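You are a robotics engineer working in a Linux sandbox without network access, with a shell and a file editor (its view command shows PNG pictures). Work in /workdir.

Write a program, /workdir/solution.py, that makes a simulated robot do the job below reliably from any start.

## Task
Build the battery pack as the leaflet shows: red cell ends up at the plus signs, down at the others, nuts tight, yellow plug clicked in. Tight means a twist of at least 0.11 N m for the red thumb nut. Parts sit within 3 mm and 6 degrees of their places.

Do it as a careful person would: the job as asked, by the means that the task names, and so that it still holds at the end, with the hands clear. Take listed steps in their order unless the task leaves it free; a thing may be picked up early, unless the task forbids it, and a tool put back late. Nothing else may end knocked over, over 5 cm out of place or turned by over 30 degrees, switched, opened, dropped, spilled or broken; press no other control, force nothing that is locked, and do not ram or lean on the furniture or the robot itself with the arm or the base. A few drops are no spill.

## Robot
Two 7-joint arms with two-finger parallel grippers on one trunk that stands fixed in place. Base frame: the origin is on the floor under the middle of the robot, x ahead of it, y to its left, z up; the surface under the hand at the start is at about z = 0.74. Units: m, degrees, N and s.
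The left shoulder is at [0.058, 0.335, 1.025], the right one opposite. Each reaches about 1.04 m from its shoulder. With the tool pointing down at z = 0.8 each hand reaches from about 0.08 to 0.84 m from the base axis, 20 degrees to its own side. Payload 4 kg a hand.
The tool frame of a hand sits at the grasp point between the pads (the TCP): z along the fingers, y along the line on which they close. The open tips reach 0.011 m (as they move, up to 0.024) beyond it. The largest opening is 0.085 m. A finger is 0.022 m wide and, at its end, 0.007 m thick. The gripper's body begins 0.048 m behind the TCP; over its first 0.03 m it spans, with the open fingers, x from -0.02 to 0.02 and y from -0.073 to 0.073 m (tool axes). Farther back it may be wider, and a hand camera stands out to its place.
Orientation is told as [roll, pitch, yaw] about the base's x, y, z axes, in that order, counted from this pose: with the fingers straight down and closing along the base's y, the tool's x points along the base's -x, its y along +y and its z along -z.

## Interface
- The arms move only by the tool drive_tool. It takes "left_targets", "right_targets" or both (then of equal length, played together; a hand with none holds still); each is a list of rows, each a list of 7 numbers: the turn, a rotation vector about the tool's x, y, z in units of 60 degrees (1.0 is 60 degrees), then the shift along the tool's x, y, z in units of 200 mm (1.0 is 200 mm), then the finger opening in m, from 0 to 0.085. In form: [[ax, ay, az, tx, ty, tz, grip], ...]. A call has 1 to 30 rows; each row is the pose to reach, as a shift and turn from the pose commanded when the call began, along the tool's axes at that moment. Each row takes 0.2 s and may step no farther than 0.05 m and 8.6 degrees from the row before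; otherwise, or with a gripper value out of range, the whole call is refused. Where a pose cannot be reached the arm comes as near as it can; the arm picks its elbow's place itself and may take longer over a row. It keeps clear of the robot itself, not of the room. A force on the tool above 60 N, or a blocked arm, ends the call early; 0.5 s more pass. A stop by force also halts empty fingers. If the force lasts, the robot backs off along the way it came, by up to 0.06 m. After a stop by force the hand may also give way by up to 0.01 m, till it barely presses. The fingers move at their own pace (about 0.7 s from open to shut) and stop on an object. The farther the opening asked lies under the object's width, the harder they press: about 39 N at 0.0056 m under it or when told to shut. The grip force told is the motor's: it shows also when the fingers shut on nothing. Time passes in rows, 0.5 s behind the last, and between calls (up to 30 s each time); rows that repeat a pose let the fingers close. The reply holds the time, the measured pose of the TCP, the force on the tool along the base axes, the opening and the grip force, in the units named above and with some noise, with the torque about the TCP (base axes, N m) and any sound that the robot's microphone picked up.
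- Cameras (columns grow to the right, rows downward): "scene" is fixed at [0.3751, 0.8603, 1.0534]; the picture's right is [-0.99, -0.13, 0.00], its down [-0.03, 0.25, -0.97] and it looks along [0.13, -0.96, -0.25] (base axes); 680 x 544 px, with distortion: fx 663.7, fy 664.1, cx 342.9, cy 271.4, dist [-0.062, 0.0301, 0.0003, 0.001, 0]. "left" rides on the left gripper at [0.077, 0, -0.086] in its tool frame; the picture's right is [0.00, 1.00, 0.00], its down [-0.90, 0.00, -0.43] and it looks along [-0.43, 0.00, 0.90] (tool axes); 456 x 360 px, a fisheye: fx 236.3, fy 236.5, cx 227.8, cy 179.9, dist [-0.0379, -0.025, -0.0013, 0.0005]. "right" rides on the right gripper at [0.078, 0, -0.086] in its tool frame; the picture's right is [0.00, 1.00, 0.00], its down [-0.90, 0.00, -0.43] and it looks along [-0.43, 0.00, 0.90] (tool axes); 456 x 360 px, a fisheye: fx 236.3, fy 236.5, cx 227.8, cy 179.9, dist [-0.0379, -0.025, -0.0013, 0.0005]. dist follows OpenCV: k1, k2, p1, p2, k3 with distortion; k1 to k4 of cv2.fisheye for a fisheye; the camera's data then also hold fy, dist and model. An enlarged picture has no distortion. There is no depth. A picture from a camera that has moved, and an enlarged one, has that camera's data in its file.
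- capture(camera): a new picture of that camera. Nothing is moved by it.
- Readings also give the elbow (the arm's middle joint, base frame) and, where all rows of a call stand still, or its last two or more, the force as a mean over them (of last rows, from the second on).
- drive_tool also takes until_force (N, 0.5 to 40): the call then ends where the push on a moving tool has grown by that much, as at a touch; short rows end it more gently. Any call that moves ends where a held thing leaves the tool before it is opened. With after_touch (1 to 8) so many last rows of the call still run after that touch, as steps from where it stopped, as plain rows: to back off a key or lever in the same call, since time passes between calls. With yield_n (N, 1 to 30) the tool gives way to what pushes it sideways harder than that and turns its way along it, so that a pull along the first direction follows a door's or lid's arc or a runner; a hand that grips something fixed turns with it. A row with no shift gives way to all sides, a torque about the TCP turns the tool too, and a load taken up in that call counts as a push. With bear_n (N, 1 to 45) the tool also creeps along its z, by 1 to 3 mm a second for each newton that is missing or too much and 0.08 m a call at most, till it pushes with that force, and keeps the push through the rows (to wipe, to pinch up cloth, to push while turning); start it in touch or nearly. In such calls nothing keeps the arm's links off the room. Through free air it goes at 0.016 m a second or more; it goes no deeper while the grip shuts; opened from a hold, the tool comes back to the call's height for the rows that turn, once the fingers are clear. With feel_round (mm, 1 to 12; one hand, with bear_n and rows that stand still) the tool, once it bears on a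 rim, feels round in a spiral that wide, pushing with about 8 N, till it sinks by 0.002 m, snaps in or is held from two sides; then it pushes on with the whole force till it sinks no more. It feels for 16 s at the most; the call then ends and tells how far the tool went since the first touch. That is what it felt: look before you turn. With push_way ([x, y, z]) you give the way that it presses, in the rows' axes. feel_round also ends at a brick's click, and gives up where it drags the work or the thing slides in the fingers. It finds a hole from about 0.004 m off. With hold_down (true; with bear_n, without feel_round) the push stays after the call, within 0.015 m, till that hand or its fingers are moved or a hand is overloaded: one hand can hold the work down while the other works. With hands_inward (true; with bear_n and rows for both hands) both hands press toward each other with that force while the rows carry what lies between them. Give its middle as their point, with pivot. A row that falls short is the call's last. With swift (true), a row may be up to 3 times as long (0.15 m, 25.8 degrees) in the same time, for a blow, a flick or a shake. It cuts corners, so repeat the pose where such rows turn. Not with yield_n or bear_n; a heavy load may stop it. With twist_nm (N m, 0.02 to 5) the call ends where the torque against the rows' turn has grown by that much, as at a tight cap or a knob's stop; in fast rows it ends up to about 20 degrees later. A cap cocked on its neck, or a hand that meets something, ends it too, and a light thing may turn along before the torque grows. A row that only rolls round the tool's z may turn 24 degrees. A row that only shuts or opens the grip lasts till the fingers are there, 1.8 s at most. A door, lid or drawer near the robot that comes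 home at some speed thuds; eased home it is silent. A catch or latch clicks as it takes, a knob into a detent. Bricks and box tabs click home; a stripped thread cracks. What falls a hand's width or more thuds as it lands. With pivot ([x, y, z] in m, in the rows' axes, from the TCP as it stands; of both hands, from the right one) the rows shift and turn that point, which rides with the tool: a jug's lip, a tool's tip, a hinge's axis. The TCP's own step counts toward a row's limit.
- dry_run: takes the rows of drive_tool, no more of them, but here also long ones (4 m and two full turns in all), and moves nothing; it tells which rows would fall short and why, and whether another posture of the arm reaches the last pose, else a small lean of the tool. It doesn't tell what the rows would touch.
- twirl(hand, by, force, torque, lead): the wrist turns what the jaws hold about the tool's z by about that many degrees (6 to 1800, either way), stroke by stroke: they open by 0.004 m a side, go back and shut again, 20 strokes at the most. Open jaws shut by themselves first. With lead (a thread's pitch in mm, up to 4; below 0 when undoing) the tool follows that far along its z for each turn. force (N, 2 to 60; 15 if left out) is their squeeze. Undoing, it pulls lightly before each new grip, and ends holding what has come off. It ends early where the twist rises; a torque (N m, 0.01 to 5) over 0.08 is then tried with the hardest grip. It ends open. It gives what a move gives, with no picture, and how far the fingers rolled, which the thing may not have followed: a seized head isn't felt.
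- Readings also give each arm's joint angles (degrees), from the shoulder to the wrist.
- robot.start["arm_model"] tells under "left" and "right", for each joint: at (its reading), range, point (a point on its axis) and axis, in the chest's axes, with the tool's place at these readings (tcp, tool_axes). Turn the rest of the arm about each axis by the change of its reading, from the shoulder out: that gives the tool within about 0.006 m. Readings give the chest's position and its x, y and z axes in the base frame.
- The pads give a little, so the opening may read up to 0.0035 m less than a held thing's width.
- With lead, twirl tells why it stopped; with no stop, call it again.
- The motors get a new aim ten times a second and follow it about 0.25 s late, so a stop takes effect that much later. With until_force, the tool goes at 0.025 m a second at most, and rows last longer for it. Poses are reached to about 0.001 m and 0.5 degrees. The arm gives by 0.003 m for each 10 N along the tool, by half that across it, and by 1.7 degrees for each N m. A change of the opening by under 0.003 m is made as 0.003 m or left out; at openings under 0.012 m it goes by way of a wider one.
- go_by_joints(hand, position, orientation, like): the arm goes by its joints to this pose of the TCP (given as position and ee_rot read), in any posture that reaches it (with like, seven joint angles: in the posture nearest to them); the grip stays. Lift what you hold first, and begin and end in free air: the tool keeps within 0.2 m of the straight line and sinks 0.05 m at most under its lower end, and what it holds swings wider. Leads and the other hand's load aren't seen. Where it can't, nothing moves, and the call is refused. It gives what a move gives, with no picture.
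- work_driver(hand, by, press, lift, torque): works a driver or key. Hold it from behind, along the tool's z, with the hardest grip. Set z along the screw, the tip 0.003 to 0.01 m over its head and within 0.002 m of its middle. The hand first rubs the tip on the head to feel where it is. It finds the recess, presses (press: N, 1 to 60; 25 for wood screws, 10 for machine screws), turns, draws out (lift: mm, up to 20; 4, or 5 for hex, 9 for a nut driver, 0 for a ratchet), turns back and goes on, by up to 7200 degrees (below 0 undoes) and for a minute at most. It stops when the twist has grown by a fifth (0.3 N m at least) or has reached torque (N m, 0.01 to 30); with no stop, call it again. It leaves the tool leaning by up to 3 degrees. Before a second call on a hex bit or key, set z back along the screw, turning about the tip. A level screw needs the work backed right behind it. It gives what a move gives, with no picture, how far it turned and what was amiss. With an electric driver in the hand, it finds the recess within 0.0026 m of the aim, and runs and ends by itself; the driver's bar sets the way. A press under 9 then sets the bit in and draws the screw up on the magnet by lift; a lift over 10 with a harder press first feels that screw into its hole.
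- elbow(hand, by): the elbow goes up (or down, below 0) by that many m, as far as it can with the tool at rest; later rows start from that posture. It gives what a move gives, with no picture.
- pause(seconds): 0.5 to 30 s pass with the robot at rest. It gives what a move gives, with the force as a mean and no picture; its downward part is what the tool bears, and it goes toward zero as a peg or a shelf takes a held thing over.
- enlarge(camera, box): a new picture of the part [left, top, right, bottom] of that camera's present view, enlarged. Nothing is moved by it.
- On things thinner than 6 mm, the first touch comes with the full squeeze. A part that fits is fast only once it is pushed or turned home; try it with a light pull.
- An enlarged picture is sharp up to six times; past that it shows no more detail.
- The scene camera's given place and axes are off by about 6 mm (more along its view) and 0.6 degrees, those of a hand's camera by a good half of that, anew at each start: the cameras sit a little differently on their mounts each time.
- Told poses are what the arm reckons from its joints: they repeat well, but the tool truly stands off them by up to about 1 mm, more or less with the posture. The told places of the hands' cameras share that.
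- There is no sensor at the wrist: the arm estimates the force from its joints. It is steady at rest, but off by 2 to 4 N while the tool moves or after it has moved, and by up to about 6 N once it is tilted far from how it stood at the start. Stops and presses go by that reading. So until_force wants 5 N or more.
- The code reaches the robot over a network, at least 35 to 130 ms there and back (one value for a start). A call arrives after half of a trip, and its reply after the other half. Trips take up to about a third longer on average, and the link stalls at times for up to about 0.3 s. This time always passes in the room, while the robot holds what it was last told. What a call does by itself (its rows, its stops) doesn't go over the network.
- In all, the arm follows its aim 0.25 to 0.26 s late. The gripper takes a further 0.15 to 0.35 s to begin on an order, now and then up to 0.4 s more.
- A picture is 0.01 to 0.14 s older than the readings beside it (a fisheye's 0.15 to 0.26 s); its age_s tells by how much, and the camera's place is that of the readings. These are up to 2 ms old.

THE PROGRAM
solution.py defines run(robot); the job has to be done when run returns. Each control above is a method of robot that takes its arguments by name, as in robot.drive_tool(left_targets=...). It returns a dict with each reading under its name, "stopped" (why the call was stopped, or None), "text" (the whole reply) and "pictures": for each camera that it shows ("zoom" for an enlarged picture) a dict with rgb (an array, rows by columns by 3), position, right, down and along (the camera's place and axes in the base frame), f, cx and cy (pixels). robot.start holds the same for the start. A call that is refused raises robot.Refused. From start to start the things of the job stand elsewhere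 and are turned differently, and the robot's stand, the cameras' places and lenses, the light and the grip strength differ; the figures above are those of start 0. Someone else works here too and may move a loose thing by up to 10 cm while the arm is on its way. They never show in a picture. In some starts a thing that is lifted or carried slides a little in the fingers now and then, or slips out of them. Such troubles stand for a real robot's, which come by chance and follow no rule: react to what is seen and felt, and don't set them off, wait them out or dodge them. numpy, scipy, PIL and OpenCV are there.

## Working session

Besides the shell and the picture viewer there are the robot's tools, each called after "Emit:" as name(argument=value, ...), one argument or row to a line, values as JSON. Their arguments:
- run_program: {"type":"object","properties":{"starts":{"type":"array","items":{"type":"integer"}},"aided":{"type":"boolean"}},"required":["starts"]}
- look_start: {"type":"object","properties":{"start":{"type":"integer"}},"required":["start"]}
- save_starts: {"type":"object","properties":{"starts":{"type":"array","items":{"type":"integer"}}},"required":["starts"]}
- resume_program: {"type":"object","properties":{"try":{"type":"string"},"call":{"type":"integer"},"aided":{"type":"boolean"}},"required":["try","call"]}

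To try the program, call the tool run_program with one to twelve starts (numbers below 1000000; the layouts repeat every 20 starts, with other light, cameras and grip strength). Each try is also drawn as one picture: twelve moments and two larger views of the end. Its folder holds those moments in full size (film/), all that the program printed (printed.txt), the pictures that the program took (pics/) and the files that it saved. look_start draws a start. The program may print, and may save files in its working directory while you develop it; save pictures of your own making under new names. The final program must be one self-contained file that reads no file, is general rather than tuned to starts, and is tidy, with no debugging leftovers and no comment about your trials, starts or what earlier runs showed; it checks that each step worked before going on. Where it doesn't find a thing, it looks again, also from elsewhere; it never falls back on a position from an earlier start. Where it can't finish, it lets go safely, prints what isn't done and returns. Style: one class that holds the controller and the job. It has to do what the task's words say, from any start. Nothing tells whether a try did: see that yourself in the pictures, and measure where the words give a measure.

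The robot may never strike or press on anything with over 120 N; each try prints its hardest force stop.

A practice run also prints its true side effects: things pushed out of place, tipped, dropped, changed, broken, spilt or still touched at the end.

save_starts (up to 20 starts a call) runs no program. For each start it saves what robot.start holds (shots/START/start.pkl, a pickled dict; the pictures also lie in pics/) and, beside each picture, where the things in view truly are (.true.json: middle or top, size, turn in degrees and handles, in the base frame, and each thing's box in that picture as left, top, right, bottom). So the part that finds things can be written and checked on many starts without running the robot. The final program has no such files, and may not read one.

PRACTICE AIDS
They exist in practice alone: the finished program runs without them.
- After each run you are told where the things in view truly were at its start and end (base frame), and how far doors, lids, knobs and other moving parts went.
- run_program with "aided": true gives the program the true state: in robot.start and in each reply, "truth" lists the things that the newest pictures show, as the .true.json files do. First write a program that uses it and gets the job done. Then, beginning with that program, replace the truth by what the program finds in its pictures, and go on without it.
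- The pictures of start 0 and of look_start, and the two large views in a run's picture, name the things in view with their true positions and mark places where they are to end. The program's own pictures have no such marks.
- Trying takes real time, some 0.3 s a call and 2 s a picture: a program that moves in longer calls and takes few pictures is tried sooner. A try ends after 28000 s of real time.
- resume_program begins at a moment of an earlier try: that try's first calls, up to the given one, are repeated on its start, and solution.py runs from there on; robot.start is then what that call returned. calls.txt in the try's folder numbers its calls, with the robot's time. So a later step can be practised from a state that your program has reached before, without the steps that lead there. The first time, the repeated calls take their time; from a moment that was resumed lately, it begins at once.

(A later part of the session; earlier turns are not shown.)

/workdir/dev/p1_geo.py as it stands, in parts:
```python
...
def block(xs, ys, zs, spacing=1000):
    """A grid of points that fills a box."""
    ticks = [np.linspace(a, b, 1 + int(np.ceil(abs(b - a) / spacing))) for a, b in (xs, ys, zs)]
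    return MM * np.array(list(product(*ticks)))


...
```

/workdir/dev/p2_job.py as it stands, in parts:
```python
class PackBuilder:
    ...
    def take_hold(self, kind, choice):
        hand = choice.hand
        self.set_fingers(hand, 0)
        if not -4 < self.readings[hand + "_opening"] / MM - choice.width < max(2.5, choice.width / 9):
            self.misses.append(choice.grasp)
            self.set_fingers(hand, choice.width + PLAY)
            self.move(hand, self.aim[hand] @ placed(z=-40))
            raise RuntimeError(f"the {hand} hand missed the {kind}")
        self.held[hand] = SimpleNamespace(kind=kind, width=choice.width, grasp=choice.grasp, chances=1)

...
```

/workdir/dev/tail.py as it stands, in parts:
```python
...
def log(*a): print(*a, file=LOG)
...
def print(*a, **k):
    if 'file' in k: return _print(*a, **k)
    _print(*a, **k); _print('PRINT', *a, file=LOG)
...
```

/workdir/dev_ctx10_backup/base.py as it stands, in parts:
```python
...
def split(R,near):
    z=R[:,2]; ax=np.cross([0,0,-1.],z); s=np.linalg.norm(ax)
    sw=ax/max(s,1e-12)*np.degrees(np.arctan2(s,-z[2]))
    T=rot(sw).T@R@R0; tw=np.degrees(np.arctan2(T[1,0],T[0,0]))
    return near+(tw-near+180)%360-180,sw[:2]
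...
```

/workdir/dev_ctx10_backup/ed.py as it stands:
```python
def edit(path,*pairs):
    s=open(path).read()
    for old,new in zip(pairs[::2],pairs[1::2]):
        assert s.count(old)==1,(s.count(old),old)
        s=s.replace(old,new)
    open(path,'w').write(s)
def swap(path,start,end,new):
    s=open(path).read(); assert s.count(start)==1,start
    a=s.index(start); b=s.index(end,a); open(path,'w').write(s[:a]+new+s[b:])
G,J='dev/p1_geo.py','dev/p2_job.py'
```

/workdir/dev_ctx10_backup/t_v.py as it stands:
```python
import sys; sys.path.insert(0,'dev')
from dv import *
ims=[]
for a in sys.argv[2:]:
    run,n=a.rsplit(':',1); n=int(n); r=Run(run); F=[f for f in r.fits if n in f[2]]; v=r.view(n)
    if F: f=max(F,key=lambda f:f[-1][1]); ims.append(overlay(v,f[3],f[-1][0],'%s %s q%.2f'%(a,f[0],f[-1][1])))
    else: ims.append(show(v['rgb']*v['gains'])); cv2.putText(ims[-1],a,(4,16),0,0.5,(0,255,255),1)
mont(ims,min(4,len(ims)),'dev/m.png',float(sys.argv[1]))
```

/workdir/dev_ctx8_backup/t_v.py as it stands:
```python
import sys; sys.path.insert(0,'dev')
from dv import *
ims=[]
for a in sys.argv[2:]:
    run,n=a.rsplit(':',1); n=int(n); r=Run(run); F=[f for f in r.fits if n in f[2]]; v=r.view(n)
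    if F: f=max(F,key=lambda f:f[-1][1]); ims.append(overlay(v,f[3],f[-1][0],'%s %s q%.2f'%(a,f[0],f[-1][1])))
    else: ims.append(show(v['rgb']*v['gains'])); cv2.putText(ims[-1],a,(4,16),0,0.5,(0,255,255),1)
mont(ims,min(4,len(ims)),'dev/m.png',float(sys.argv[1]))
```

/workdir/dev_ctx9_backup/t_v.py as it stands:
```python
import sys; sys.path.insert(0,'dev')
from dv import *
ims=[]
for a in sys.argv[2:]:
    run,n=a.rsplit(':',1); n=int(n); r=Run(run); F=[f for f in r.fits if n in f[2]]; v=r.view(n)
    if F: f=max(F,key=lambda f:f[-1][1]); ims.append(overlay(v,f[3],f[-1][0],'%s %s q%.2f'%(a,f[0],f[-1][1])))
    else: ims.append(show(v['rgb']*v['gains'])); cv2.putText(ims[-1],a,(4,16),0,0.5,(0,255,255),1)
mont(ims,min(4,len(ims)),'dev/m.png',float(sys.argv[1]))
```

```bash
cd /workdir && export OMP_NUM_THREADS=1 && python3 dev/t_v.py 0.8 019:604:669 019:604:672 019:604:715 012:211:556; sed -n 118,283p dev/p1_geo.py
```

```text
BENCH_HEIGHT = 0.74
POCKETS = 26 * (np.arange(6) - 2.5)
CONTACT_HEIGHT, CONTACT_RADIUS, RIM_HEIGHT = 10, 5.1, 22
STUDS, STUD_TOP, THREAD_PITCH = (-92, 92), 82.5, 0.8
FRAME_SEAT, LINK_SEAT, COVER_SEAT, THREAD_START, NUT_SEAT = 44, 53, 58, 76.8, 72
SOCKET, SOCKET_TOP = 116, 22
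# Parts are carried along a lane in front of the holder, at the lowest of these levels that is free.
LANE, LEVELS = -80, (38, 65, 95, 128)
LOOSE_THINGS = block((-360, 360), (-160, -30), (28, 28), 10)
HOLDER_SCORE, LEAFLET_SCORE = 1.0, 0.2
HOLDER_POINTS = np.vstack([block((-146, 162), (-38, 38), (6, 6), 5), block((-104, 128), (-21, 21), (12, 12), 5),
                           block((-80, 123), (-16, 16), (RIM_HEIGHT, RIM_HEIGHT), 5)]
                          + [block((x - 2.5, x + 2.5), (-2.5, 2.5), (20, STUD_TOP), 6) for x in STUDS])
# The heights of the leaflet's two large drawings, and the space round it to keep out of.
DRAWING_HEIGHTS = {"side view": 61, "top view": 44}
LEAFLET_POINTS = np.vstack([block((-222, 222), (-12, -12), (0, 275), 12)]
                           + [block((x, x), (0, 240), (0, 275), 14) for x in (-222, 222)])
LEAFLET_POINTS[:, 1] += 0.505 * LEAFLET_POINTS[:, 2]
WALL_POINTS = block((-640, 640), (310, 310), (0, 500), 20)
# A part that leans less than this many degrees counts as the right way up.
SLIGHT_TILT = 22
TIGHTENING_TORQUE = 0.18
# One number for each attempt at a part: how far to one side the cameras look for it from.
VARIATIONS = (0, 1, -1, 2, -2, 0.5, -0.5, 1.5, -1.5, 0)
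# A spiral of places round a seat's middle at which a part is tried.
DIPS = [0.35 * np.sqrt(k) * np.array([np.cos(2.4 * k), np.sin(2.4 * k)]) for k in range(12)]

# Hue and its tolerance in degrees, and the least saturation.
HUES = {"red": (2, 11, 0.18), "orange": (20, 7, 0.18), "copper": (24, 14, 0.18), "wood": (31, 5, 0.18),
        "yellow": (43, 7, 0.18), "green": (125, 45, 0.15), "blue": (222, 30, 0.18)}
BENCH_BRIGHTNESS = 110
# The shares of an outline that make a fit fair, good and beyond doubt.
FAIR_FIT, GOOD_FIT, SURE_FIT = 0.5, 0.68, 0.8
QUALITY = itemgetter(1)
# The slack of a fit that keeps a part's height and lean.
LEVEL_SLACK = (6, 6, 0.001, 0.001, 0.001, 6)
# How far a camera stands to one side of its aim, for each unit of its height.
STEEP, ASLANT, BROADSIDE = 0.15, 0.48, 0.62
# Shifts and turns from a guess at which a fit is begun.
NUDGES = ((0, 0, 0), (0, 0, 4), (0, 0, -4), (0, 4, 0), (0, -4, 0), (5, 0, 0), (-5, 0, 0))
LENGTHWISE_SHIFTS = [6.5 * k for k in range(-13, 14) if k]

# A shape is a list of convex pieces: (points, what its edge looks like, the way it faces if it is flat).
STUD_SHAPE = [(np.vstack([ring(x, 70.5, 2.5), ring(x, 81, 2.5), ring(x, STUD_TOP, 1.4)]), "bright", None)
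              for x in STUDS]
SOCKET_SHAPE = [(slab(SOCKET - 6.85, SOCKET + 6.85, 10.85, (10, SOCKET_TOP), 0.1), "yellow", None)]


def part_kind(**facts):
    """What is known of a kind of part.

    side is the hand that looks for it first. colour, area (square mm), seen_at (height) and middle
    (along x) tell how it shows in a plan view, and doubts which turns that leaves open. lies_at is the
    height of its origin, give or take rise. It counts as seen where the share least_fit of its outline
    fits; telling it from other things takes proof more. lane is where it is carried.

    stroke is how far it is lowered after it comes level with the pack, dip what is left of that when
    it is past the rim of its seat, and lag how far friction may hold it back there. pushes are the
    forces tried where it sticks, and thread is how far it is then screwed down. shows is what can
    still be seen of its shape once it is in its seat.

    rolls are the turns about x that leave it the same, and stances the other ways in which it can
    come to rest. face is a patch that looks plain only while it is the right way up. pinches give
    the middle, closing line and width of the places by which it can be taken however it lies.
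    """
    usual = {"middle": 0, "doubts": (0,), "lies_at": 0, "rise": 1, "least_fit": FAIR_FIT, "proof": 0,
             "long": False, "lane": LANE, "lag": 1.4, "pushes": (15, 22), "thread": 0, "shows": facts["shape"],
             "rolls": (0,), "face": None}
    return SimpleNamespace(**{**usual, **facts}, centre=MM * np.mean(facts["extent"], axis=1))


CELL_ENDS = [(hoops((21.7, 4.95)), "bare", X), (hoops((-21.1, 9.45)), "bare", -X)]
LINK_TOP = [(slab(-23.55, 23.55, 10.55, (6, 7), 10.5), "copper", None),
            (slab(-14, 14, 5.7, (7, 14.9), 0.8), "copper", None)]
PLUG_TOP = [(rounded(block((1.6, 18.4), (-8.4, 8.4), (-4.4, 4.4)), 1.6), "yellow", None),
            (rounded(ring(20.65, 0, 4.85, 24), 1.55), "red", None)]
NUT_HOLE = (ring(0, 13, 2.7), "dark", Z)
STUD_HOLES = [(ring(x, 14, 2.9), "any", Z) for x in STUDS]
FRAME_TOP = STUD_HOLES + [(ring(x, 14, 12), "any", Z) for x in POCKETS] + [(slab(-101, 101, 18, [14], 4), "any", Z)]
BAR = {"side": "right", "seen_at": 12, "lane": -105, "long": True, "extent": ((-101, 101), (-18, 18), (0, 14)),
       "pinches": [((x, 0, 7), way, width) for x in (0, -30, 30, -60, 60) for way, width in ((Y, 36), (Z, 14))]}
PARTS = {
    "cell": part_kind(
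        side="left", colour="green", area=(330, 1400), seen_at=19, middle=-5, doubts=(0, 180), lies_at=17, rise=4,
        least_fit=0.4, stroke=12, dip=8, extent=((-22, 22), (-11.5, 11.5), (-11.5, 11.5)), shows=CELL_ENDS,
        shape=[(hoops((-21, 10.55), (-20.35, 11.2), (11, 11.2)), "green", None),
               (hoops((11, 11.2), (20.35, 11.2), (21, 10.55)), "red", None)] + CELL_ENDS,
        rolls=range(0, 360, 15), stances=(90 * Y, -90 * Y, 40 * Y, -40 * Y),
        pinches=[((0, 0, 0), turn(roll * X) @ Y, 22.8) for roll in range(0, 180, 30)] + [((0, 0, 0), X, 43)]),
    "frame": part_kind(
        **BAR, least_fit=0.64, proof=0.13, stroke=STUD_TOP - FRAME_SEAT, dip=22.4,
        shape=FRAME_TOP + [(points - 14 * MM * Z, look, -Z) for points, look, _ in FRAME_TOP]
        + [(block((-100, 100), (18 * side, 18 * side), (0, 14)), "any", side * Y) for side in (-1, 1)],
        shows=FRAME_TOP, rolls=(0, 180), stances=(30 * X, 60 * X)),
    "link": part_kind(
        side="right", colour="orange", area=(400, 1600), seen_at=8, stroke=6, dip=1.2,
        extent=((-23.5, 23.5), (-10.5, 10.5), (0, 15)), shows=LINK_TOP,
        shape=LINK_TOP + [(np.vstack([ring(x, 0, 8.5), ring(x, 1.7, 10.5), ring(x, 7, 10.5)]), "copper", None)
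                          for x in (-13, 13)],
        stances=(118 * X, 90 * X), face=block((-12, 12), (-3.5, 3.5), (15, 15), 0.7),
        pinches=[((0, 0, 5), X, 47), ((0, 0, 5), Y, 21)]),
    "cover": part_kind(
        **BAR, colour="blue", area=(3500, 13000), stroke=STUD_TOP - COVER_SEAT, dip=8.4,
        shape=[(slab(-101, 101, 18, (11, 14), 4), "blue", None), (block((-81, 81), (-18, 18), (0.5, 11)), "blue", None),
               (slab(-55, 55, 10, [14], 0.1), "bare", Z)] + STUD_HOLES + [(ring(x, 0, 8), "any", -Z) for x in STUDS]
        + [(np.vstack([ring(x, 0, 8), ring(x, 11, 8)]), "blue", None) for x in STUDS],
        stances=(30 * X, 60 * X, 120 * X, 150 * X, 180 * X)),
    "nut": part_kind(
        side="left", colour="red", area=(100, 520), seen_at=8, stroke=STUD_TOP - THREAD_START, dip=1, pushes=(10, 12),
        thread=THREAD_START - NUT_SEAT, extent=((-8, 8), (-8, 8), (0, 13)),
        shows=[NUT_HOLE, (ring(0, 13, 8.06), "any", Z)],
        shape=[(np.vstack([ring(0, 3, 8), ring(0, 13, 8)]), "red", None), NUT_HOLE,
               (np.vstack([ring(0, 0, 5.2), ring(0, 3, 5.2)]), "red", None)],
        stances=(90 * X,), face=np.vstack([ring(0, 13, radius) for radius in (3.8, 4.4, 5, 5.6, 6.2)]),
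        pinches=[((0, 0, 8), turn(yaw * Z) @ Y, 16) for yaw in range(0, 180, 30)] + [((0, 0, 6.5), Z, 13)]),
    "plug": part_kind(
        side="left", colour="yellow", area=(280, 1200), seen_at=6, middle=5, doubts=range(0, 360, 45), lies_at=6,
        rise=2, stroke=12, dip=6.8, lag=2.5, pushes=(25, 35, 45, 45), extent=((-12, 27), (-10, 10), (-6, 6)),
        shape=PLUG_TOP + [(np.vstack([block((-11.2, 0), (-8, 8), (-4, 4)),
                                      block((-12, -12), (-7.2, 7.2), (-3.2, 3.2))]), "yellow", None)],
        shows=PLUG_TOP, rolls=(0, 180), stances=(90 * X, -90 * Y),
        pinches=[((10, 0, 0), Y, 20), ((10, 0, 0), Z, 12), ((6.5, 0, 0), X, 36)]),
}
CLUTTER_HEIGHTS = {"green": 24, "red": 13, "orange": 14, "blue": 14, "yellow": 12, "wood": 10}


def grip_from_above(width, height, floor, slides=(0,), yaws=(0, 180), leans=(0, 8, 16, 24, 32)):
    """The part's width, the heights of the pads' middle and of the lowest fingertip, and the choice
    of places along the part, of turns about the upright and of leans about the closing line."""
    return SimpleNamespace(width=width, height=height, floor=floor, slides=slides, yaws=yaws,
                           leans=sorted({side * lean for lean in leans for side in (-1, 1)}))


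# The first grip of each part serves for assembly, the others only for moving it to a better spot.
BAR_GRIPS = [grip_from_above(36, 9, 4, (0, -25, 25)), grip_from_above(36, 11, 7, (0, -25, 25, -50, 50, -75, 75))]
GRIPS = {
    "cell": [grip_from_above(22.8, 0, -5.5, (-14.5,), (0,), (0, 8, 16))],
    "frame": BAR_GRIPS,
    "link": [grip_from_above(11.5, 11, 7.5, (0, -5, 5)), grip_from_above(28, 11, 7.5, yaws=(90, 270))],
    "cover": BAR_GRIPS,
    "nut": [grip_from_above(16, 8, 3.5, yaws=range(0, 360, 30), leans=(0,)),
            grip_from_above(16, 8, 2, yaws=range(0, 360, 30), leans=(8, 16, 24)),
            grip_from_above(16, 10, 7, yaws=range(0, 360, 30), leans=(0,))],
    "plug": [grip_from_above(16, 0, -4, (-14.5,), (0,), (0, 8, 16)), grip_from_above(20, 0, -4, (10,)),
             grip_from_above(20, 3, 0.5, (10, 16, 22), leans=(0,)), grip_from_above(20, 3, 0, (10,), leans=(8, 16))],
}
# How the right hand takes the parts that the left hand passes to it, as if they stood upright.
UPRIGHT = pose(axes=turn(-90 * Y))
TAKING_GRIPS = {"cell": grip_from_above(22.8, 12, 3.5, yaws=(0,), leans=(0, 5, 10, 15, 20, 25)),
                "plug": grip_from_above(20, 13, 5, (0, -2), (0,), (0, 5, 10, 15))}
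REVERSED = placed(yaw=180)
# How a hand takes over a long part that the other has picked up on edge or upside down.
TURNING_GRIP = grip_from_above(36, 9, 4, (0, -25, 25, -50, 50), leans=(0, 20, 40))
# The leans at which a fallen part is taken, and whether by the very ends of the pads.
PINCH_LEANS = ((0, False), (25, False), (-25, False), (40, False), (40, True), (55, False), (55, True))

# Where each hand looks for loose parts, in the holder's frame.
SURVEY_SPOTS = {"left": ((-290, -30), (-60, -10), (-450, 40)), "right": ((270, 20), (40, -10), (430, 60))}
# Where a part may be put down: in front of the holder and beside it.
FREE_SPOTS = [(x, y) for x, y in product(range(-330, 331, 30), range(25, -136, -20)) if y < -60 or abs(x) > 200]
# Twist, place along and across the holder, camera height and lean of the views that calibrate a camera.
CALIBRATION_VIEWS = ((90, 0, 0, 300, 0), (90, -45, 0, 195, 0), (90, 45, 0, 195, 0), (90, 0, 0, 205, 20),
                     (180, 40, 0, 205, 0), (180, -40, 0, 205, 0), (180, 0, 0, 205, 20),
                     (270, 0, -35, 205, 0), (270, 0, 35, 205, 0))

# The plan view of the bench: its millimetres per pixel and its points in the holder's frame.
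```

View /workdir/dev/m.png

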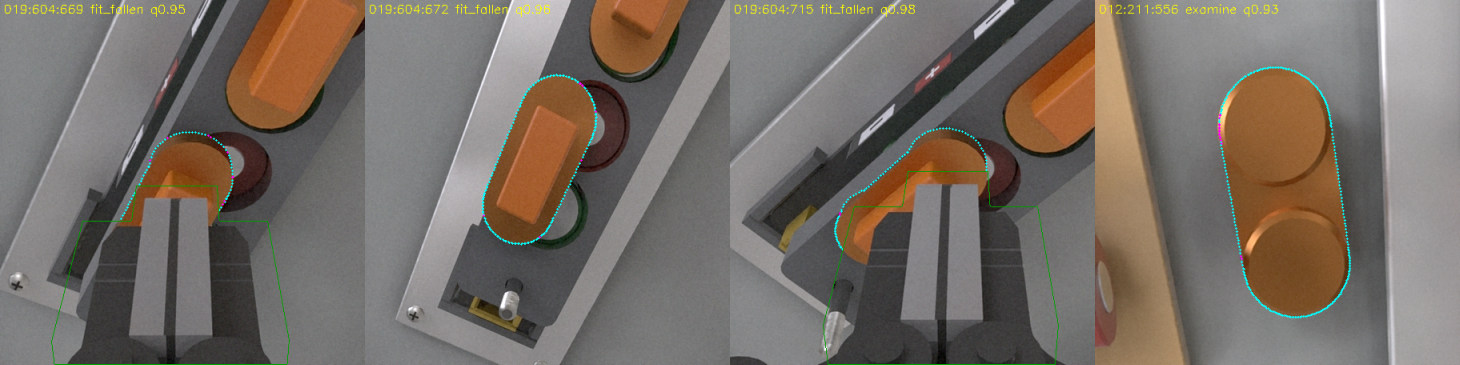

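```bash
cd /workdir && export OMP_NUM_THREADS=1 && python3 - <<'EOF'
import sys; sys.path.insert(0,'dev')
from ed import *
edit(G,'''        stances=(118 * X, 90 * X), face=block((-12, 12), (-3.5, 3.5), (15, 15), 0.7),
        pinches=[((0, 0, 5), X, 47), ((0, 0, 5), Y, 21)]),''','''        stances=(90 * X, 118 * X, 180 * X), pinches=[((0, 0, 5), X, 47), ((0, 0, 5), Y, 21)]),''')
edit(J,'''            self.misses.append(choice.grasp)
''','''            self.misses.append(choice.grasp)
            self.spilled.add(kind)
''')
EOF
cat dev/exp_turn.py; cat dev/exp_drop.py; cat dev/t_ff.py; grep -n "PRINT" runs/031_start1503/log.txt | head -40
```

```text
import random
NAMES = {'frame': 'grey cell frame', 'cover': 'blue pack cover'}
Dev0 = Dev
class Dev(Dev0):
    kind = None
    def steps(s): return [x for x in PackBuilder.steps(s) if x[0] in NAMES]
    def tell(s):
        r = s.call('capture', camera='scene'); s.views[s.n] = {'gains': 1, 'hands': []}
        for t in r.get('truth') or []:
            if t['name'] == NAMES[s.kind]: log('   TRUE', t['name'], (apply(inverse(s.holder), t['centre']) / MM).round(), 'yaw', round(t['yaw'] - heading(s.holder)), 'tilt', t.get('tilt'), t.get('foot_top_z'))
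    def upset(s, kind):
        roll = random.choice([90, -90] + [180] * 4 * (kind == 'cover')); c = PARTS[kind].centre
        F = pose(c) @ pose(axes=turn(roll * X)) @ pose(-c) @ placed(z=11 * (roll != 180))
        found = next(s.search(kind)); opts = list(grasps([grip_from_above(36, 9, 4, (0,), leans=(40 if roll == 180 else 0,))]))
        cs = [s.best_grasp(h, [o for o in opts if o[0][2, 0] > -0.1], found.part, found.obstacles, lambda g, w: s.strain(h, s.offering(h, kind, inverse(F) @ g) @ inverse(F) @ g, w, s.leaflet)) for h in SIDES]
        first = min(filter(None, cs), key=lambda c: c.cost); fake = SimpleNamespace(hand=first.hand, grasp=inverse(F) @ first.grasp, width=36)
        ext = PARTS[kind].extent
        if roll != 180: PARTS[kind].extent = (ext[0], (-7, 7), (-22, 14))
        last = s.second_grasp(kind, fake); PARTS[kind].extent = ext
        meeting = s.offering(first.hand, kind, fake.grasp) @ inverse(F)
        last.grasp = F @ last.grasp; last.width = 36 if roll == 180 else 14
        spot = s.free_spot(last.hand, kind, last, None, found.part)
        spot = turned_about(spot, spot[:3, 3], random.uniform(-8, 8) * Z)
        log('UPSET', kind, roll, fmt(inverse(s.holder) @ spot))
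        s.pick(found, first); s.hand_over(meeting, last); s.put_down(last.hand, spot); s.park(last.hand); s.tell()
    def relay(s, found, direct):
        try: return super().relay(found, direct)
        finally: s.tell()
    def complete(s, kind, seat):
        s.kind = kind
        try: s.upset(kind)
        except Exception as e:
            print('upset failed', repr(e)); s.attempt(s.recover, True)
        ok = super().complete(kind, seat)
        if not ok: print('FAILED', kind); s.attempt(s.recover, True)
        return True
VARIATIONS = VARIATIONS[:5]

# forced drops (practice only) + truth log
import random
NAMES = {'cell': 'green cell', 'frame': 'grey cell frame', 'link': 'copper link', 'cover': 'blue pack cover', 'nut': 'red thumb nut', 'plug': 'yellow arming plug'}
P_DROP, GO_ON = {'cell': .6, 'frame': .8, 'link': .8, 'cover': .8, 'nut': 1, 'plug': 1}, True
Dev0 = Dev
class Dev(Dev0):
    fuse = None; kind = None; known = set()
    def arm(s, longest=430):
        s.fuse = None
        if random.random() < s.left_drops:
            s.which = random.choice(['left', 'right']) if s.kind in TAKING_GRIPS else None
            s.fuse = random.uniform(20, 135) if s.which == 'right' else random.uniform(30, longest if s.which is None or longest > 400 else 80)
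        s.left_drops -= 1
    def complete(s, kind, seat):
        s.kind = kind; s.left_drops = P_DROP[kind]; s.arm()
        ok = super().complete(kind, seat); s.fuse = None
        if not ok: log('FAILED', kind); _print('FAILED', kind); s.attempt(s.recover, True)
        return ok or (GO_ON and kind != 'cell')
    def tell(s, r):
        for t in r.get('truth') or []:
            key = (t['name'], *[round(c * 200) for c in t['centre']], round(t.get('tilt', 0) / 8))
            if key not in s.known and t['name'] == NAMES.get(s.kind) and not any(s.held.values()):
                log('   TRUE', t['name'], (apply(inverse(s.holder), t['centre']) / MM).round(), 'yaw', round(t['yaw'] - heading(s.holder)), 'tilt', t.get('tilt'), t.get('foot_top_z'))
            s.known.add(key)
    def call(s, control, **a):
        h = 'left' if 'left_targets' in a else 'right'
        if control == 'drive_tool' and 'bear_n' not in a and s.held[h] and s.fuse is not None and s.which in (None, h) and not all(s.held.values()):
            rows = a[h + '_targets']; inv = inverse(s.held[h].grasp)
            at = lambda r: inverse(s.holder) @ s.aim[h] @ pose(np.array(r[3:6]) * .2, turn(np.array(r[:3]) * 60)) @ inv
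            P = np.array([at(r)[:3, 3] for r in [[0] * 7] + rows]) / MM; way = np.cumsum(np.linalg.norm(np.diff(P, axis=0), axis=1))
            if s.fuse < way[-1]:
                k = max(int(np.searchsorted(way, s.fuse)) - 1, 0); s.fuse = None; rows = [list(r) for r in (rows + [rows[-1]] * 4)[:min(k + 4, 30)]]
                for r in rows[k:]: r[6] = (s.held[h].width + 6) * MM
                log('DROP', s.held[h].kind, h, fmt(at(rows[min(k + 1, 29)])))
                super().call(control, **{h + '_targets': rows})
                r = super().call(control, **{h + '_targets': [[0] * 7] * 6}); held = s.held[h]; s.held[h] = None
                s.tell(super().call('capture', camera='scene')); s.views[s.n] = {'gains': 1, 'hands': []}; s.held[h] = held
                s.arm(190); return {**r, 'stopped': 'dropped'}
            s.fuse -= way[-1]
        r = super().call(control, **a); s.tell(r)
        return r
VARIATIONS = VARIATIONS[:5]
_loud = print
def print(*a, **k):
    if 'file' in k or not a[0].startswith('Trouble'): return _loud(*a, **k)
    _print('PRINT', *a, file=LOG)
import sys,glob; sys.path.insert(0,'dev')
from dv import *
from multiprocessing import Pool
OLD={}; exec(open('dev/p1_geo.py').read()+open('/tmp/p2_old.py').read(),OLD)
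def one(d):
    cv2.setNumThreads(1)
    r=Run(d[5:8]+':'+d.split('start')[1]); out=[]; done=set()
    for i,(who,name,ns,shape,start,slack,axes,reaches,res) in enumerate(r.fits):
        if who=='fit_fallen' and name in PARTS and not PARTS[name].long and len(ns)==1 and ns[0] not in done:
            both=r.fits[i+1][2]; done|=set(both); views=[r.view(n) for n in both]; b=r.builder(both[0])
            p,q=b.fit_fallen(views,name,start); p0,q0=OLD['PackBuilder'].fit_fallen(b,views,name,start); c=PARTS[name].centre
            diff=abs(tilt(name,p)-tilt(name,p0))>4 or np.linalg.norm(apply(p,c)-apply(p0,c))>0.001
            out.append((diff,name,d[5:],both,'old tilt %.0f q %.2f z %.0f -> tilt %.0f q %.2f z %.0f'%(tilt(name,p0),q0,apply(p0,c)[2]/MM,tilt(name,p),q,apply(p,c)[2]/MM)))
    return out
if __name__=='__main__':
    with Pool(2) as p: A=sum(p.map(one,sorted(glob.glob('runs/02[679]_*')),1),[])
    print(len(A))
    for a in A:
        if a[0]: print(*a[1:])
119:PRINT Trouble: the cell slipped out of the right hand.
280:PRINT Trouble: the cell slipped out of the left hand.
430:PRINT Trouble: the cell slipped out of the left hand.
590:PRINT Trouble: the cell slipped out of the right hand.
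694:PRINT Trouble: no cell was found that can be picked up.
709:PRINT Trouble: no cell was found that can be picked up.
724:PRINT Trouble: no cell was found that can be picked up.
739:PRINT Trouble: no cell was found that can be picked up.
754:PRINT Trouble: no cell was found that can be picked up.
756:PRINT Not fitted: cell, frame, link, link, link, cover, nut, nut, plug.
```

```bash
cd /workdir && export OMP_NUM_THREADS=1 && sed -n 578,760p runs/031_start1503/log.txt | grep -v "fit_fallen" | cut -c1-150 | grep -v "travel<search\|settle" | head -70
```

```text
322 t584 travel<hand_over<fetch_upright r 14 [ 420.4 -158.1  873.6] [-0.3, 45.6, -94.6] F [-0.2, 0.1, 0.6] T [-0.02, 0.02, 0.21] o41.2 J(24 39 46 126 
323 t586 hand_over<fetch_upright r 5 [ 422.6 -133.2  849.2] [0.2, 45.9, -94.1] F [0.6, -2.1, 1.6] T [-0.13, 0.05, 0.27] o41.2 J(26 43 43 127 -82 75 16
   fit hand_over cell [324] x1 q 0.86 [426.50 -88.92 806.38 | -32.5 37.3 80.5] d [-0.84 -0.98 0.18 | 1.4 0.9 0.1]
326 t589 hand_over<fetch_upright r 6 [ 425.7 -108.1  826.2] [-1.2, 44.8, -96.0] F [-0.2, -1.1, 0.2] T [0.01, -0.04, 0.1] o41.2 J(30 46 41 127 -87 73 1
327 t591 set_fingers<take_hold<hand_over<fe r 1 [ 425.4 -108.1  825.8] [-1.3, 44.8, -96.1] F [-0.7, -0.8, -0.1] T [-0.08, -0.04, 0.19] o22.8 J(30 46 4
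328 t592 set_fingers<let_go<hand_over<fetch l 1 [427.1 -65.2 807.9] [0.1, -44.8, -94.3] F [1.0, 1.0, -2.0] T [-0.37, 0.11, -0.18] o33.1 J(-11 65 -58 1
329 t599 travel<park<hand_over<fetch_uprigh l 30 [378.8 430.6 999.3] [0.0, 0.2, 120.2] F [-0.5, 1.5, -3.8] T [-0.06, 0.06, 0.04] o33.1 J(-68 59 -114 1
330 t600 travel<park<hand_over<fetch_uprigh l 2 [ 379.6  429.5 1000.3] [0.0, 0.2, 120.2] F [0.2, 0.5, -3.3] T [0.12, 0.17, -0.06] o33.1 J(-68 58 -113 
331 t601 travel<line_up r 11 [ 424.3 -104.3  827.3] [-0.3, 25.5, -95.1] F [-0.3, -0.5, -0.6] T [0.08, -0.05, -0.01] o0.0 J(49 39 49 122 -74 56 136) ['
332 t602 travel<line_up r 0 [ 424.4 -104.3  827.3] [-0.3, 25.4, -95.1] F [0.1, -0.9, -0.3] T [0.14, 0.02, -0.02] o0.0 J(49 39 49 122 -74 56 136) 
PRINT Trouble: the cell slipped out of the right hand.
333 t606 travel<park<search<fetch<fetch_upr r 14 [ 380.  -430.4 1000.3] [0.1, -0.1, -119.8] F [0.8, 0.2, -0.3] T [0.03, 0.01, 0.1] o0.0 J(48 20 86 110
   spot cell 335 ['[425.01 -113.06 757.26 | -0.0 0.0 87.6]']
336 t612 travel<look<examine<search<fetch<f l 8 [ 434.3 -137.1  880.9] [-0.2, 0.2, 110.1] F [0.4, 0.9, 1.2] T [-0.01, 0.16, -0.06] o85.1 J(25 66 -74 6
   spot cell 337 ['[426.11 -112.85 757.26 | -0.0 0.0 87.2]']
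339 t614 travel<look<examine<search<fetch<f l 5 [410.9 -71.9 881. ] [-0.2, 0.2, 110.1] F [1.2, 1.0, -1.5] T [0.07, 0.21, -0.11] o85.1 J(15 62 -77 81 6
PICK cell [423.54 -111.76 751.45 | 0.0 0.0 86.8] left cost 9.7 [14.50 -0.00 18.37 | 0.0 0.0 180.0]
342 t625 travel<pick<fetch<fetch_upright l 28 [424.2 -97.5 820.6] [0.1, 0.0, -93.2] F [-1.5, 0.3, -1.2] T [0.11, -0.23, -0.06] o33.1 J(27 55 -45 78 40
   fit pick cell [343] x1 q 0.84 [423.43 -111.81 752.17 | 0.2 -1.3 87.1] d [-0.06 0.11 0.72 | -0.7 -1.0 0.3]
344 t627 close_on<pick<fetch<fetch_upright l 6 [424.4 -97.1 791.1] [0.0, 0.1, -92.7] F [-2.4, 1.9, -0.5] T [-0.23, -0.17, 0.08] o33.1 J(29 56 -40 79 3
347 t631 close_on<pick<fetch<fetch_upright l 5 [424.3 -98.1 771.1] [0.0, 0.0, -92.8] F [-1.4, 1.8, -1.5] T [-0.06, -0.03, 0.0] o33.1 J(30 57 -37 80 38
348 t632 set_fingers<take_hold<close_on<pic l 1 [424.5 -97.9 771.1] [0.0, 0.0, -92.8] F [-1.1, 1.6, -1.4] T [-0.03, -0.03, -0.01] o22.8 J(30 57 -37 80
349 t634 lift<pick<fetch<fetch_upright l 4 [424.3 -97.6 796.1] [0.0, 0.1, -92.7] F [1.0, 1.2, -0.6] T [0.03, 0.19, -0.08] o22.8 J(30 55 -38 79 36 58 -
350 t637 travel<hand_over<fetch_upright l 11 [426.3 -65.6 807.9] [-0.3, -45.1, -93.8] F [-0.9, 1.2, -0.4] T [0.02, -0.05, -0.07] o22.8 J(-11 65 -58 11
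   fit measure_held cell [351] x1 q 0.85 [424.63 -88.65 804.63 | -32.9 35.8 81.3] d [0.51 0.04 -0.31 | 0.2 -0.7 -0.0]
   held [13.99 -0.04 -18.68 | 1.1 0.3 180.0]
352 t640 travel<hand_over<fetch_upright r 14 [ 420.1 -158.4  872.7] [-0.3, 45.7, -94.4] F [-0.1, 0.3, 1.0] T [-0.24, -0.05, 0.02] o41.2 J(23 39 44 126
353 t642 hand_over<fetch_upright r 5 [ 422.  -133.3  848.4] [-0.3, 45.7, -94.4] F [0.1, -0.4, 0.1] T [-0.03, 0.0, 0.12] o41.2 J(25 42 41 127 -81 74 16
   fit hand_over cell [354] x1 q 0.86 [425.55 -89.27 804.84 | -32.6 37.4 80.8] d [-0.54 -0.96 -0.23 | 1.1 0.9 0.2]
356 t645 hand_over<fetch_upright r 6 [ 423.7 -108.1  824.4] [-1.6, 44.6, -95.8] F [1.1, -0.6, 1.5] T [-0.2, 0.11, 0.19] o41.2 J(29 45 40 126 -86 72 16
357 t646 set_fingers<take_hold<hand_over<fe r 1 [ 424.1 -108.3  824.5] [-1.5, 44.6, -95.9] F [1.5, -0.6, 1.3] T [-0.19, 0.04, 0.19] o22.8 J(29 45 40 1
358 t647 set_fingers<let_go<hand_over<fetch l 1 [426.4 -65.7 807.8] [-0.3, -45.1, -93.9] F [1.3, 0.3, -1.3] T [-0.03, 0.11, -0.19] o33.1 J(-11 65 -58 
359 t654 travel<park<hand_over<fetch_uprigh l 30 [381.4 430.2 999.2] [-0.1, 0.0, 119.9] F [1.5, -0.9, -1.7] T [0.21, 0.24, 0.04] o33.1 J(-68 59 -114 1
360 t655 travel<park<hand_over<fetch_uprigh l 2 [ 379.9  430.1 1000.3] [-0.1, 0.0, 120.0] F [1.7, -0.2, -1.3] T [0.15, 0.36, 0.0] o33.1 J(-68 59 -114 
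361 t658 travel<line_up r 11 [ 423.9 -101.1  825.3] [-0.1, 0.2, -94.2] F [-0.3, -0.9, 1.0] T [0.17, -0.1, 0.13] o22.8 J(70 46 60 109 -49 56 99) 
   fit measure_held cell [362] x1 q 0.88 [423.90 -101.13 797.46 | -65.9 71.1 66.4] d [0.47 -0.05 -0.12 | 0.0 -0.1 0.0]
   held [0.12 0.05 -27.84 | -127.1 0.0 127.4]
363 t659 line_up r 3 [ 461.7 -103.8  825.4] [-0.2, 0.2, -94.3] F [0.3, 0.5, -0.8] T [-0.05, -0.01, 0.09] o22.8 J(64 48 58 102 -48 59 99) 
364 t662 line_up r 11 [ 503.5 -106.8  816.6] [0.0, -0.2, -94.0] F [0.2, 0.2, 0.8] T [-0.09, 0.01, 0.16] o22.8 J(60 52 57 95 -49 61 99) 
366 t666 enter r 10 [ 503.7 -106.2  808. ] [0.0, -0.1, -93.9] F [0.1, 0.9, 1.0] T [-0.14, -0.04, 0.16] o22.8 J(59 52 57 96 -49 60 100) 
   dip cell lag 0.10 off -0.45 0.12
367 t667 push_home r 4 [ 503.9 -106.4  800.3] [0.0, -0.1, -94.0] F [-0.4, 0.5, 8.0] T [-0.14, 0.23, 0.33] o22.8 J(59 53 56 96 -50 59 100) 
   short 0.40 snapped False
368 t669 set_fingers<let_go r 1 [ 503.9 -106.5  800.4] [0.0, -0.1, -94.0] F [1.7, 0.5, 2.0] T [-0.07, 0.16, 0.35] o33.1 J(59 53 56 96 -50 59 100) 
369 t672 lift r 9 [ 503.9 -106.5  845.3] [0.0, -0.1, -94.0] F [1.0, -0.1, -1.3] T [0.03, 0.11, 0.04] o33.1 J(60 49 59 94 -46 64 97) 
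   fit find_at_seat cell [370] x1 q 1.00 [504.01 -106.64 772.48 | -66.4 71.0 66.4] d [-0.42 -0.40 0.21 | -0.2 -0.0 -0.1]
   seated True
=== STEP cell [65.00 0.00 31.80 | -127.3 -0.0 127.3] after call 370 t 672 cpu 31
371 t674 travel<locate r 6 [511.4 -77.1 906. ] [-0.2, -0.1, -90.2] F [1.0, 0.3, -0.7] T [-0.14, -0.03, 0.1] o33.1 J(62 46 60 85 -41 73 93) 
373 t676 travel<locate r 10 [ 498.6 -260.9  906.4] [-0.2, -0.1, -90.2] F [1.2, 1.0, 0.3] T [-0.17, 0.17, 0.18] o33.1 J(48 38 63 100 -37 65 116) 
   fit locate feat [372, 374] x1 q 1.00 [504.34 -93.75 740.26 | 0.0 -0.0 -93.9] d [-0.09 -0.17 0.00 | 0.0 0.0 0.2]
375 t679 travel<park<search<fetch<fetch_upr r 10 [ 380.2 -430.6 1000.2] [0.1, 0.3, -119.8] F [1.8, 0.1, -0.9] T [0.03, 0.26, 0.12] o33.1 J(49 21 88 11
   spot cell 377 []
   spot cell 379 []
   spot cell 381 []
382 t691 travel<park<search<fetch<fetch_upr l 9 [380.1 430.3 999.3] [0.2, 0.1, 120.0] F [-1.2, 0.9, -1.2] T [0.02, -0.22, -0.07] o33.1 J(-73 48 -103 1
   spot cell 384 []
   spot cell 386 []
   spot cell 388 []
PRINT Trouble: no cell was found that can be picked up.
389 t702 travel<park<search<fetch<fetch_upr r 10 [ 380.  -429.7 1000.1] [0.0, -0.3, -119.8] F [1.6, 0.1, 0.2] T [0.17, 0.05, 0.12] o33.1 J(49 24 91 11
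   spot cell 391 []
   spot cell 393 []
   spot cell 395 []
396 t714 travel<park<search<fetch<fetch_upr l 9 [ 380.4  429.9 1000.2] [0.2, 0.0, 119.6] F [-0.2, 0.1, -2.1] T [0.15, 0.07, -0.06] o33.1 J(-74 45 -101
   spot cell 398 []
   spot cell 400 []
   spot cell 402 []
PRINT Trouble: no cell was found that can be picked up.
403 t725 travel<park<search<fetch<fetch_upr r 9 [ 380.1 -430.1  999.6] [0.1, 0.0, -120.2] F [0.5, -0.3, 0.7] T [0.01, -0.06, 0.28] o33.1 J(49 27 95 11
```

```bash
cd /workdir && export OMP_NUM_THREADS=1 && cp dev_ctx10_backup/p1_geo.py /tmp/p1_old.py 2>/dev/null; sed -e "s#open('dev/p1_geo.py').read()+open('/tmp/p2_old.py').read()#open('/tmp/p1_old.py').read()+open('dev_ctx10_backup/p2_job.py').read()#; s/name in PARTS and not PARTS\[name\].long/name=='link'/; s#runs/02\[679\]_\*#runs/031_*#; s/with Pool(2) as p: A=sum(p.map(one,\(.*\),1),\[\])/A=sum(map(one,\1),[])/" dev/t_ff.py > dev/t_ff2.py && time timeout 560 python3 dev/t_ff2.py
```

```text
37
link 031_start1501 [489, 492] old tilt 2 q 0.98 z 755 -> tilt 180 q 0.98 z 747
link 031_start1501 [525, 528] old tilt 2 q 0.98 z 755 -> tilt 180 q 0.98 z 747
link 031_start1501 [544, 547] old tilt 1 q 0.96 z 754 -> tilt 180 q 0.96 z 747
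link 031_start1501 [564, 567] old tilt 3 q 0.96 z 754 -> tilt 180 q 0.96 z 747
link 031_start1501 [582, 585] old tilt 2 q 0.98 z 754 -> tilt 180 q 0.98 z 747
link 031_start1501 [618, 621] old tilt 2 q 0.97 z 754 -> tilt 180 q 0.97 z 747
link 031_start1501 [636, 639] old tilt 0 q 0.95 z 755 -> tilt 180 q 0.95 z 747
real	2m15.324s
user	2m11.526s
sys	0m0.143s
```

```bash
cd /workdir && grep -n "DROP\|TRUE\|PRINT\|heard" runs/031_start1503/log.txt | cut -c1-100,170-330 | head -40
```

```text
115:DROP cell right [-12.97 -54.65 56.66 | -0.0 -90.0 -0.0]
117:123 t231 line_up r 6 [463.4 -77.6 825.1] [0.2, -0.3, -93.9] F [-0.1, -0.4, -0.7] T [0.01, -0.13,
118:   TRUE green cell [ 282.  102. -729.] yaw 266 tilt 90 [-0.002, 0.025]
119:PRINT Trouble: the cell slipped out of the right hand.
276:DROP cell left [-88.75 -93.35 57.85 | 33.8 -20.7 -78.5]
279:   TRUE green cell [-80. -73.  11.] yaw 172 tilt 90 [0.736, 0.767]
280:PRINT Trouble: the cell slipped out of the left hand.
426:DROP cell left [-186.15 -91.32 55.80 | -19.6 -9.4 127.5]
429:   TRUE green cell [-166.  -37.   11.] yaw 39 tilt 90 [0.735, 0.767]
430:PRINT Trouble: the cell slipped out of the left hand.
590:PRINT Trouble: the cell slipped out of the right hand.
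694:PRINT Trouble: no cell was found that can be picked up.
709:PRINT Trouble: no cell was found that can be picked up.
724:PRINT Trouble: no cell was found that can be picked up.
739:PRINT Trouble: no cell was found that can be picked up.
754:PRINT Trouble: no cell was found that can be picked up.
756:PRINT Not fitted: cell, frame, link, link, link, cover, nut, nut, plug.
```

```bash
cd /workdir && python3 - <<'EOF'
import glob,re,numpy as np
from scipy.spatial.transform import Rotation as R
for f in sorted(glob.glob('runs/*/log.txt')):
    out=[]
    for l in open(f):
        m=re.match(r'PICK link \[(.*?) \| (.*?)\] (\w+) cost (\S+)',l)
        if m:
            t=np.degrees(np.arccos(R.from_rotvec(np.array(m[2].split(),float),degrees=True).as_matrix()[2,2])); out.append('%.0f'%t)
        if l.startswith('=== STEP link'): out.append('|')
        if l.startswith('PRINT') and 'link' in l: out.append(l[15:40].strip())
    if any(o.isdigit() and int(o)>60 for o in out): print(f,' '.join(out)[:300])
EOF
grep -n "def righted" -A32 dev/p1_geo.py; grep -n "def pinches" -A28 dev/p1_geo.py
```

```text
runs/029_start1301/log.txt | 0 | 0 the link slipped out of t 0 | 0 the link slipped out of t 122 122 the link is no longer whe 122 122 the link is no longer whe 122 the link is no longer whe 122 the link is no longer whe
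401:def righted(kind, grasp, width):
402-    """The cost and the pose over the bench of a part that is put down as upright as a grasp allows.
403-
404-    The closing line runs along y. A part that can't come upright yet is laid on its side, and a long
405-    one is never stood on its end.
406-    """
407-    options = []
408-    for lean in range(-32, 57, 1 if PARTS[kind].long else 4):
409-        part = pose(axes=tool_axes(0, lean) @ grasp[:3, :3].T)
410-        part = raised(part, -lowest(kind, part) / MM)
411-        fall = max(-apply(part @ grasp, hand_corners(width))[:, 2].min() / MM, 0)
412-        angle = tilt(kind, part)
413-        rests_at = 90 * round(angle / 90)
414-        cost = 2 * rests_at + 2 * abs(angle - rests_at) + 3 * fall + 500 * PARTS[kind].long * abs(part[2, 0])
415-        options.append((cost, raised(part, fall)))
416-    return min(options, key=lambda option: option[0])
417-
418-
419-def needs_both_hands(kind, grasp):
420-    """Whether a long part can't be put down upright with a grasp, but the other hand can take it by its top."""
421-    return PARTS[kind].long and -0.4 < grasp[2, 2] < 0.79
422-
423-
424-def twist_and_swing(tool, near):
425-    """A tool's turn about the upright, wound to within half a turn of near, and its level turn after that."""
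426-    across = np.cross(-Z, tool[:3, 2])
427-    size = np.linalg.norm(across) + 1e-12
428-    swing = across / size * np.degrees(np.arctan2(size, -tool[2, 2]))
429-    twist = heading(turn(-swing) @ tool[:3, :3] @ DOWN)
430-    return near + (twist - near + 180) % 360 - 180, swing
431-
432-
433-def line(start, end, step, winding=0, turn_step=8):
377:def pinches(kind, part):
378-    """Like grasps, for a part however it lies.
379-
380-    A leaning hand takes it with the corners of the pads, or with their very ends, which leaves more
381-    room under the fingers once they lean the other way. The closing line stays level unless the part
382-    slopes by more than the fingers straighten out.
383-    """
384-    floor = lowest(kind, part)
385-    for (middle, way, width), side in product(PARTS[kind].pinches, (1, -1)):
386-        centre, across = apply(part, MM * np.array(middle)), side * part[:3, :3] @ way
387-        twist, slope = np.degrees([np.arctan2(-across[0], across[1]), np.arctan2(across[2], np.hypot(*across[:2]))])
388-        roll = slope - np.clip(slope, -20, 20)
389-        room = (centre[2] - floor) / MM - 1.5 - (width / 2 + 13) * abs(np.sin(np.radians(roll)))
390-        depths = {min(room, depth) for depth in (9, 6, 3.5)} if abs(slope) < 47 and room > 2 else ()
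391-        for depth, (lean, by_ends) in product(depths, PINCH_LEANS):
392-            axes = turn(twist * Z) @ turn(roll * X) @ tool_axes(0, lean)
393-            cos, sin = np.cos(np.radians(lean)), abs(np.sin(np.radians(lean)))
394-            from_end = 1.5 if by_ends else depth / (sin + cos)
395-            from_side = min((depth - from_end * cos) / sin, 11) if lean else 11
396-            pad = MM * np.array([np.sign(lean) * (from_side - 11), 0, fingertip(width) - from_end])
397-            cost = 0.4 * abs(lean) + 2 * abs(roll) + 4 * (10 - depth) + 2 * by_ends + 0.05 * abs(middle[0])
398-            yield inverse(part) @ pose(centre - axes @ pad, axes), width, cost
399-
400-
401-def righted(kind, grasp, width):
402-    """The cost and the pose over the bench of a part that is put down as upright as a grasp allows.
403-
404-    The closing line runs along y. A part that can't come upright yet is laid on its side, and a long
405-    one is never stood on its end.<stdin>:8: RuntimeWarning: invalid value encountered in arccos
```

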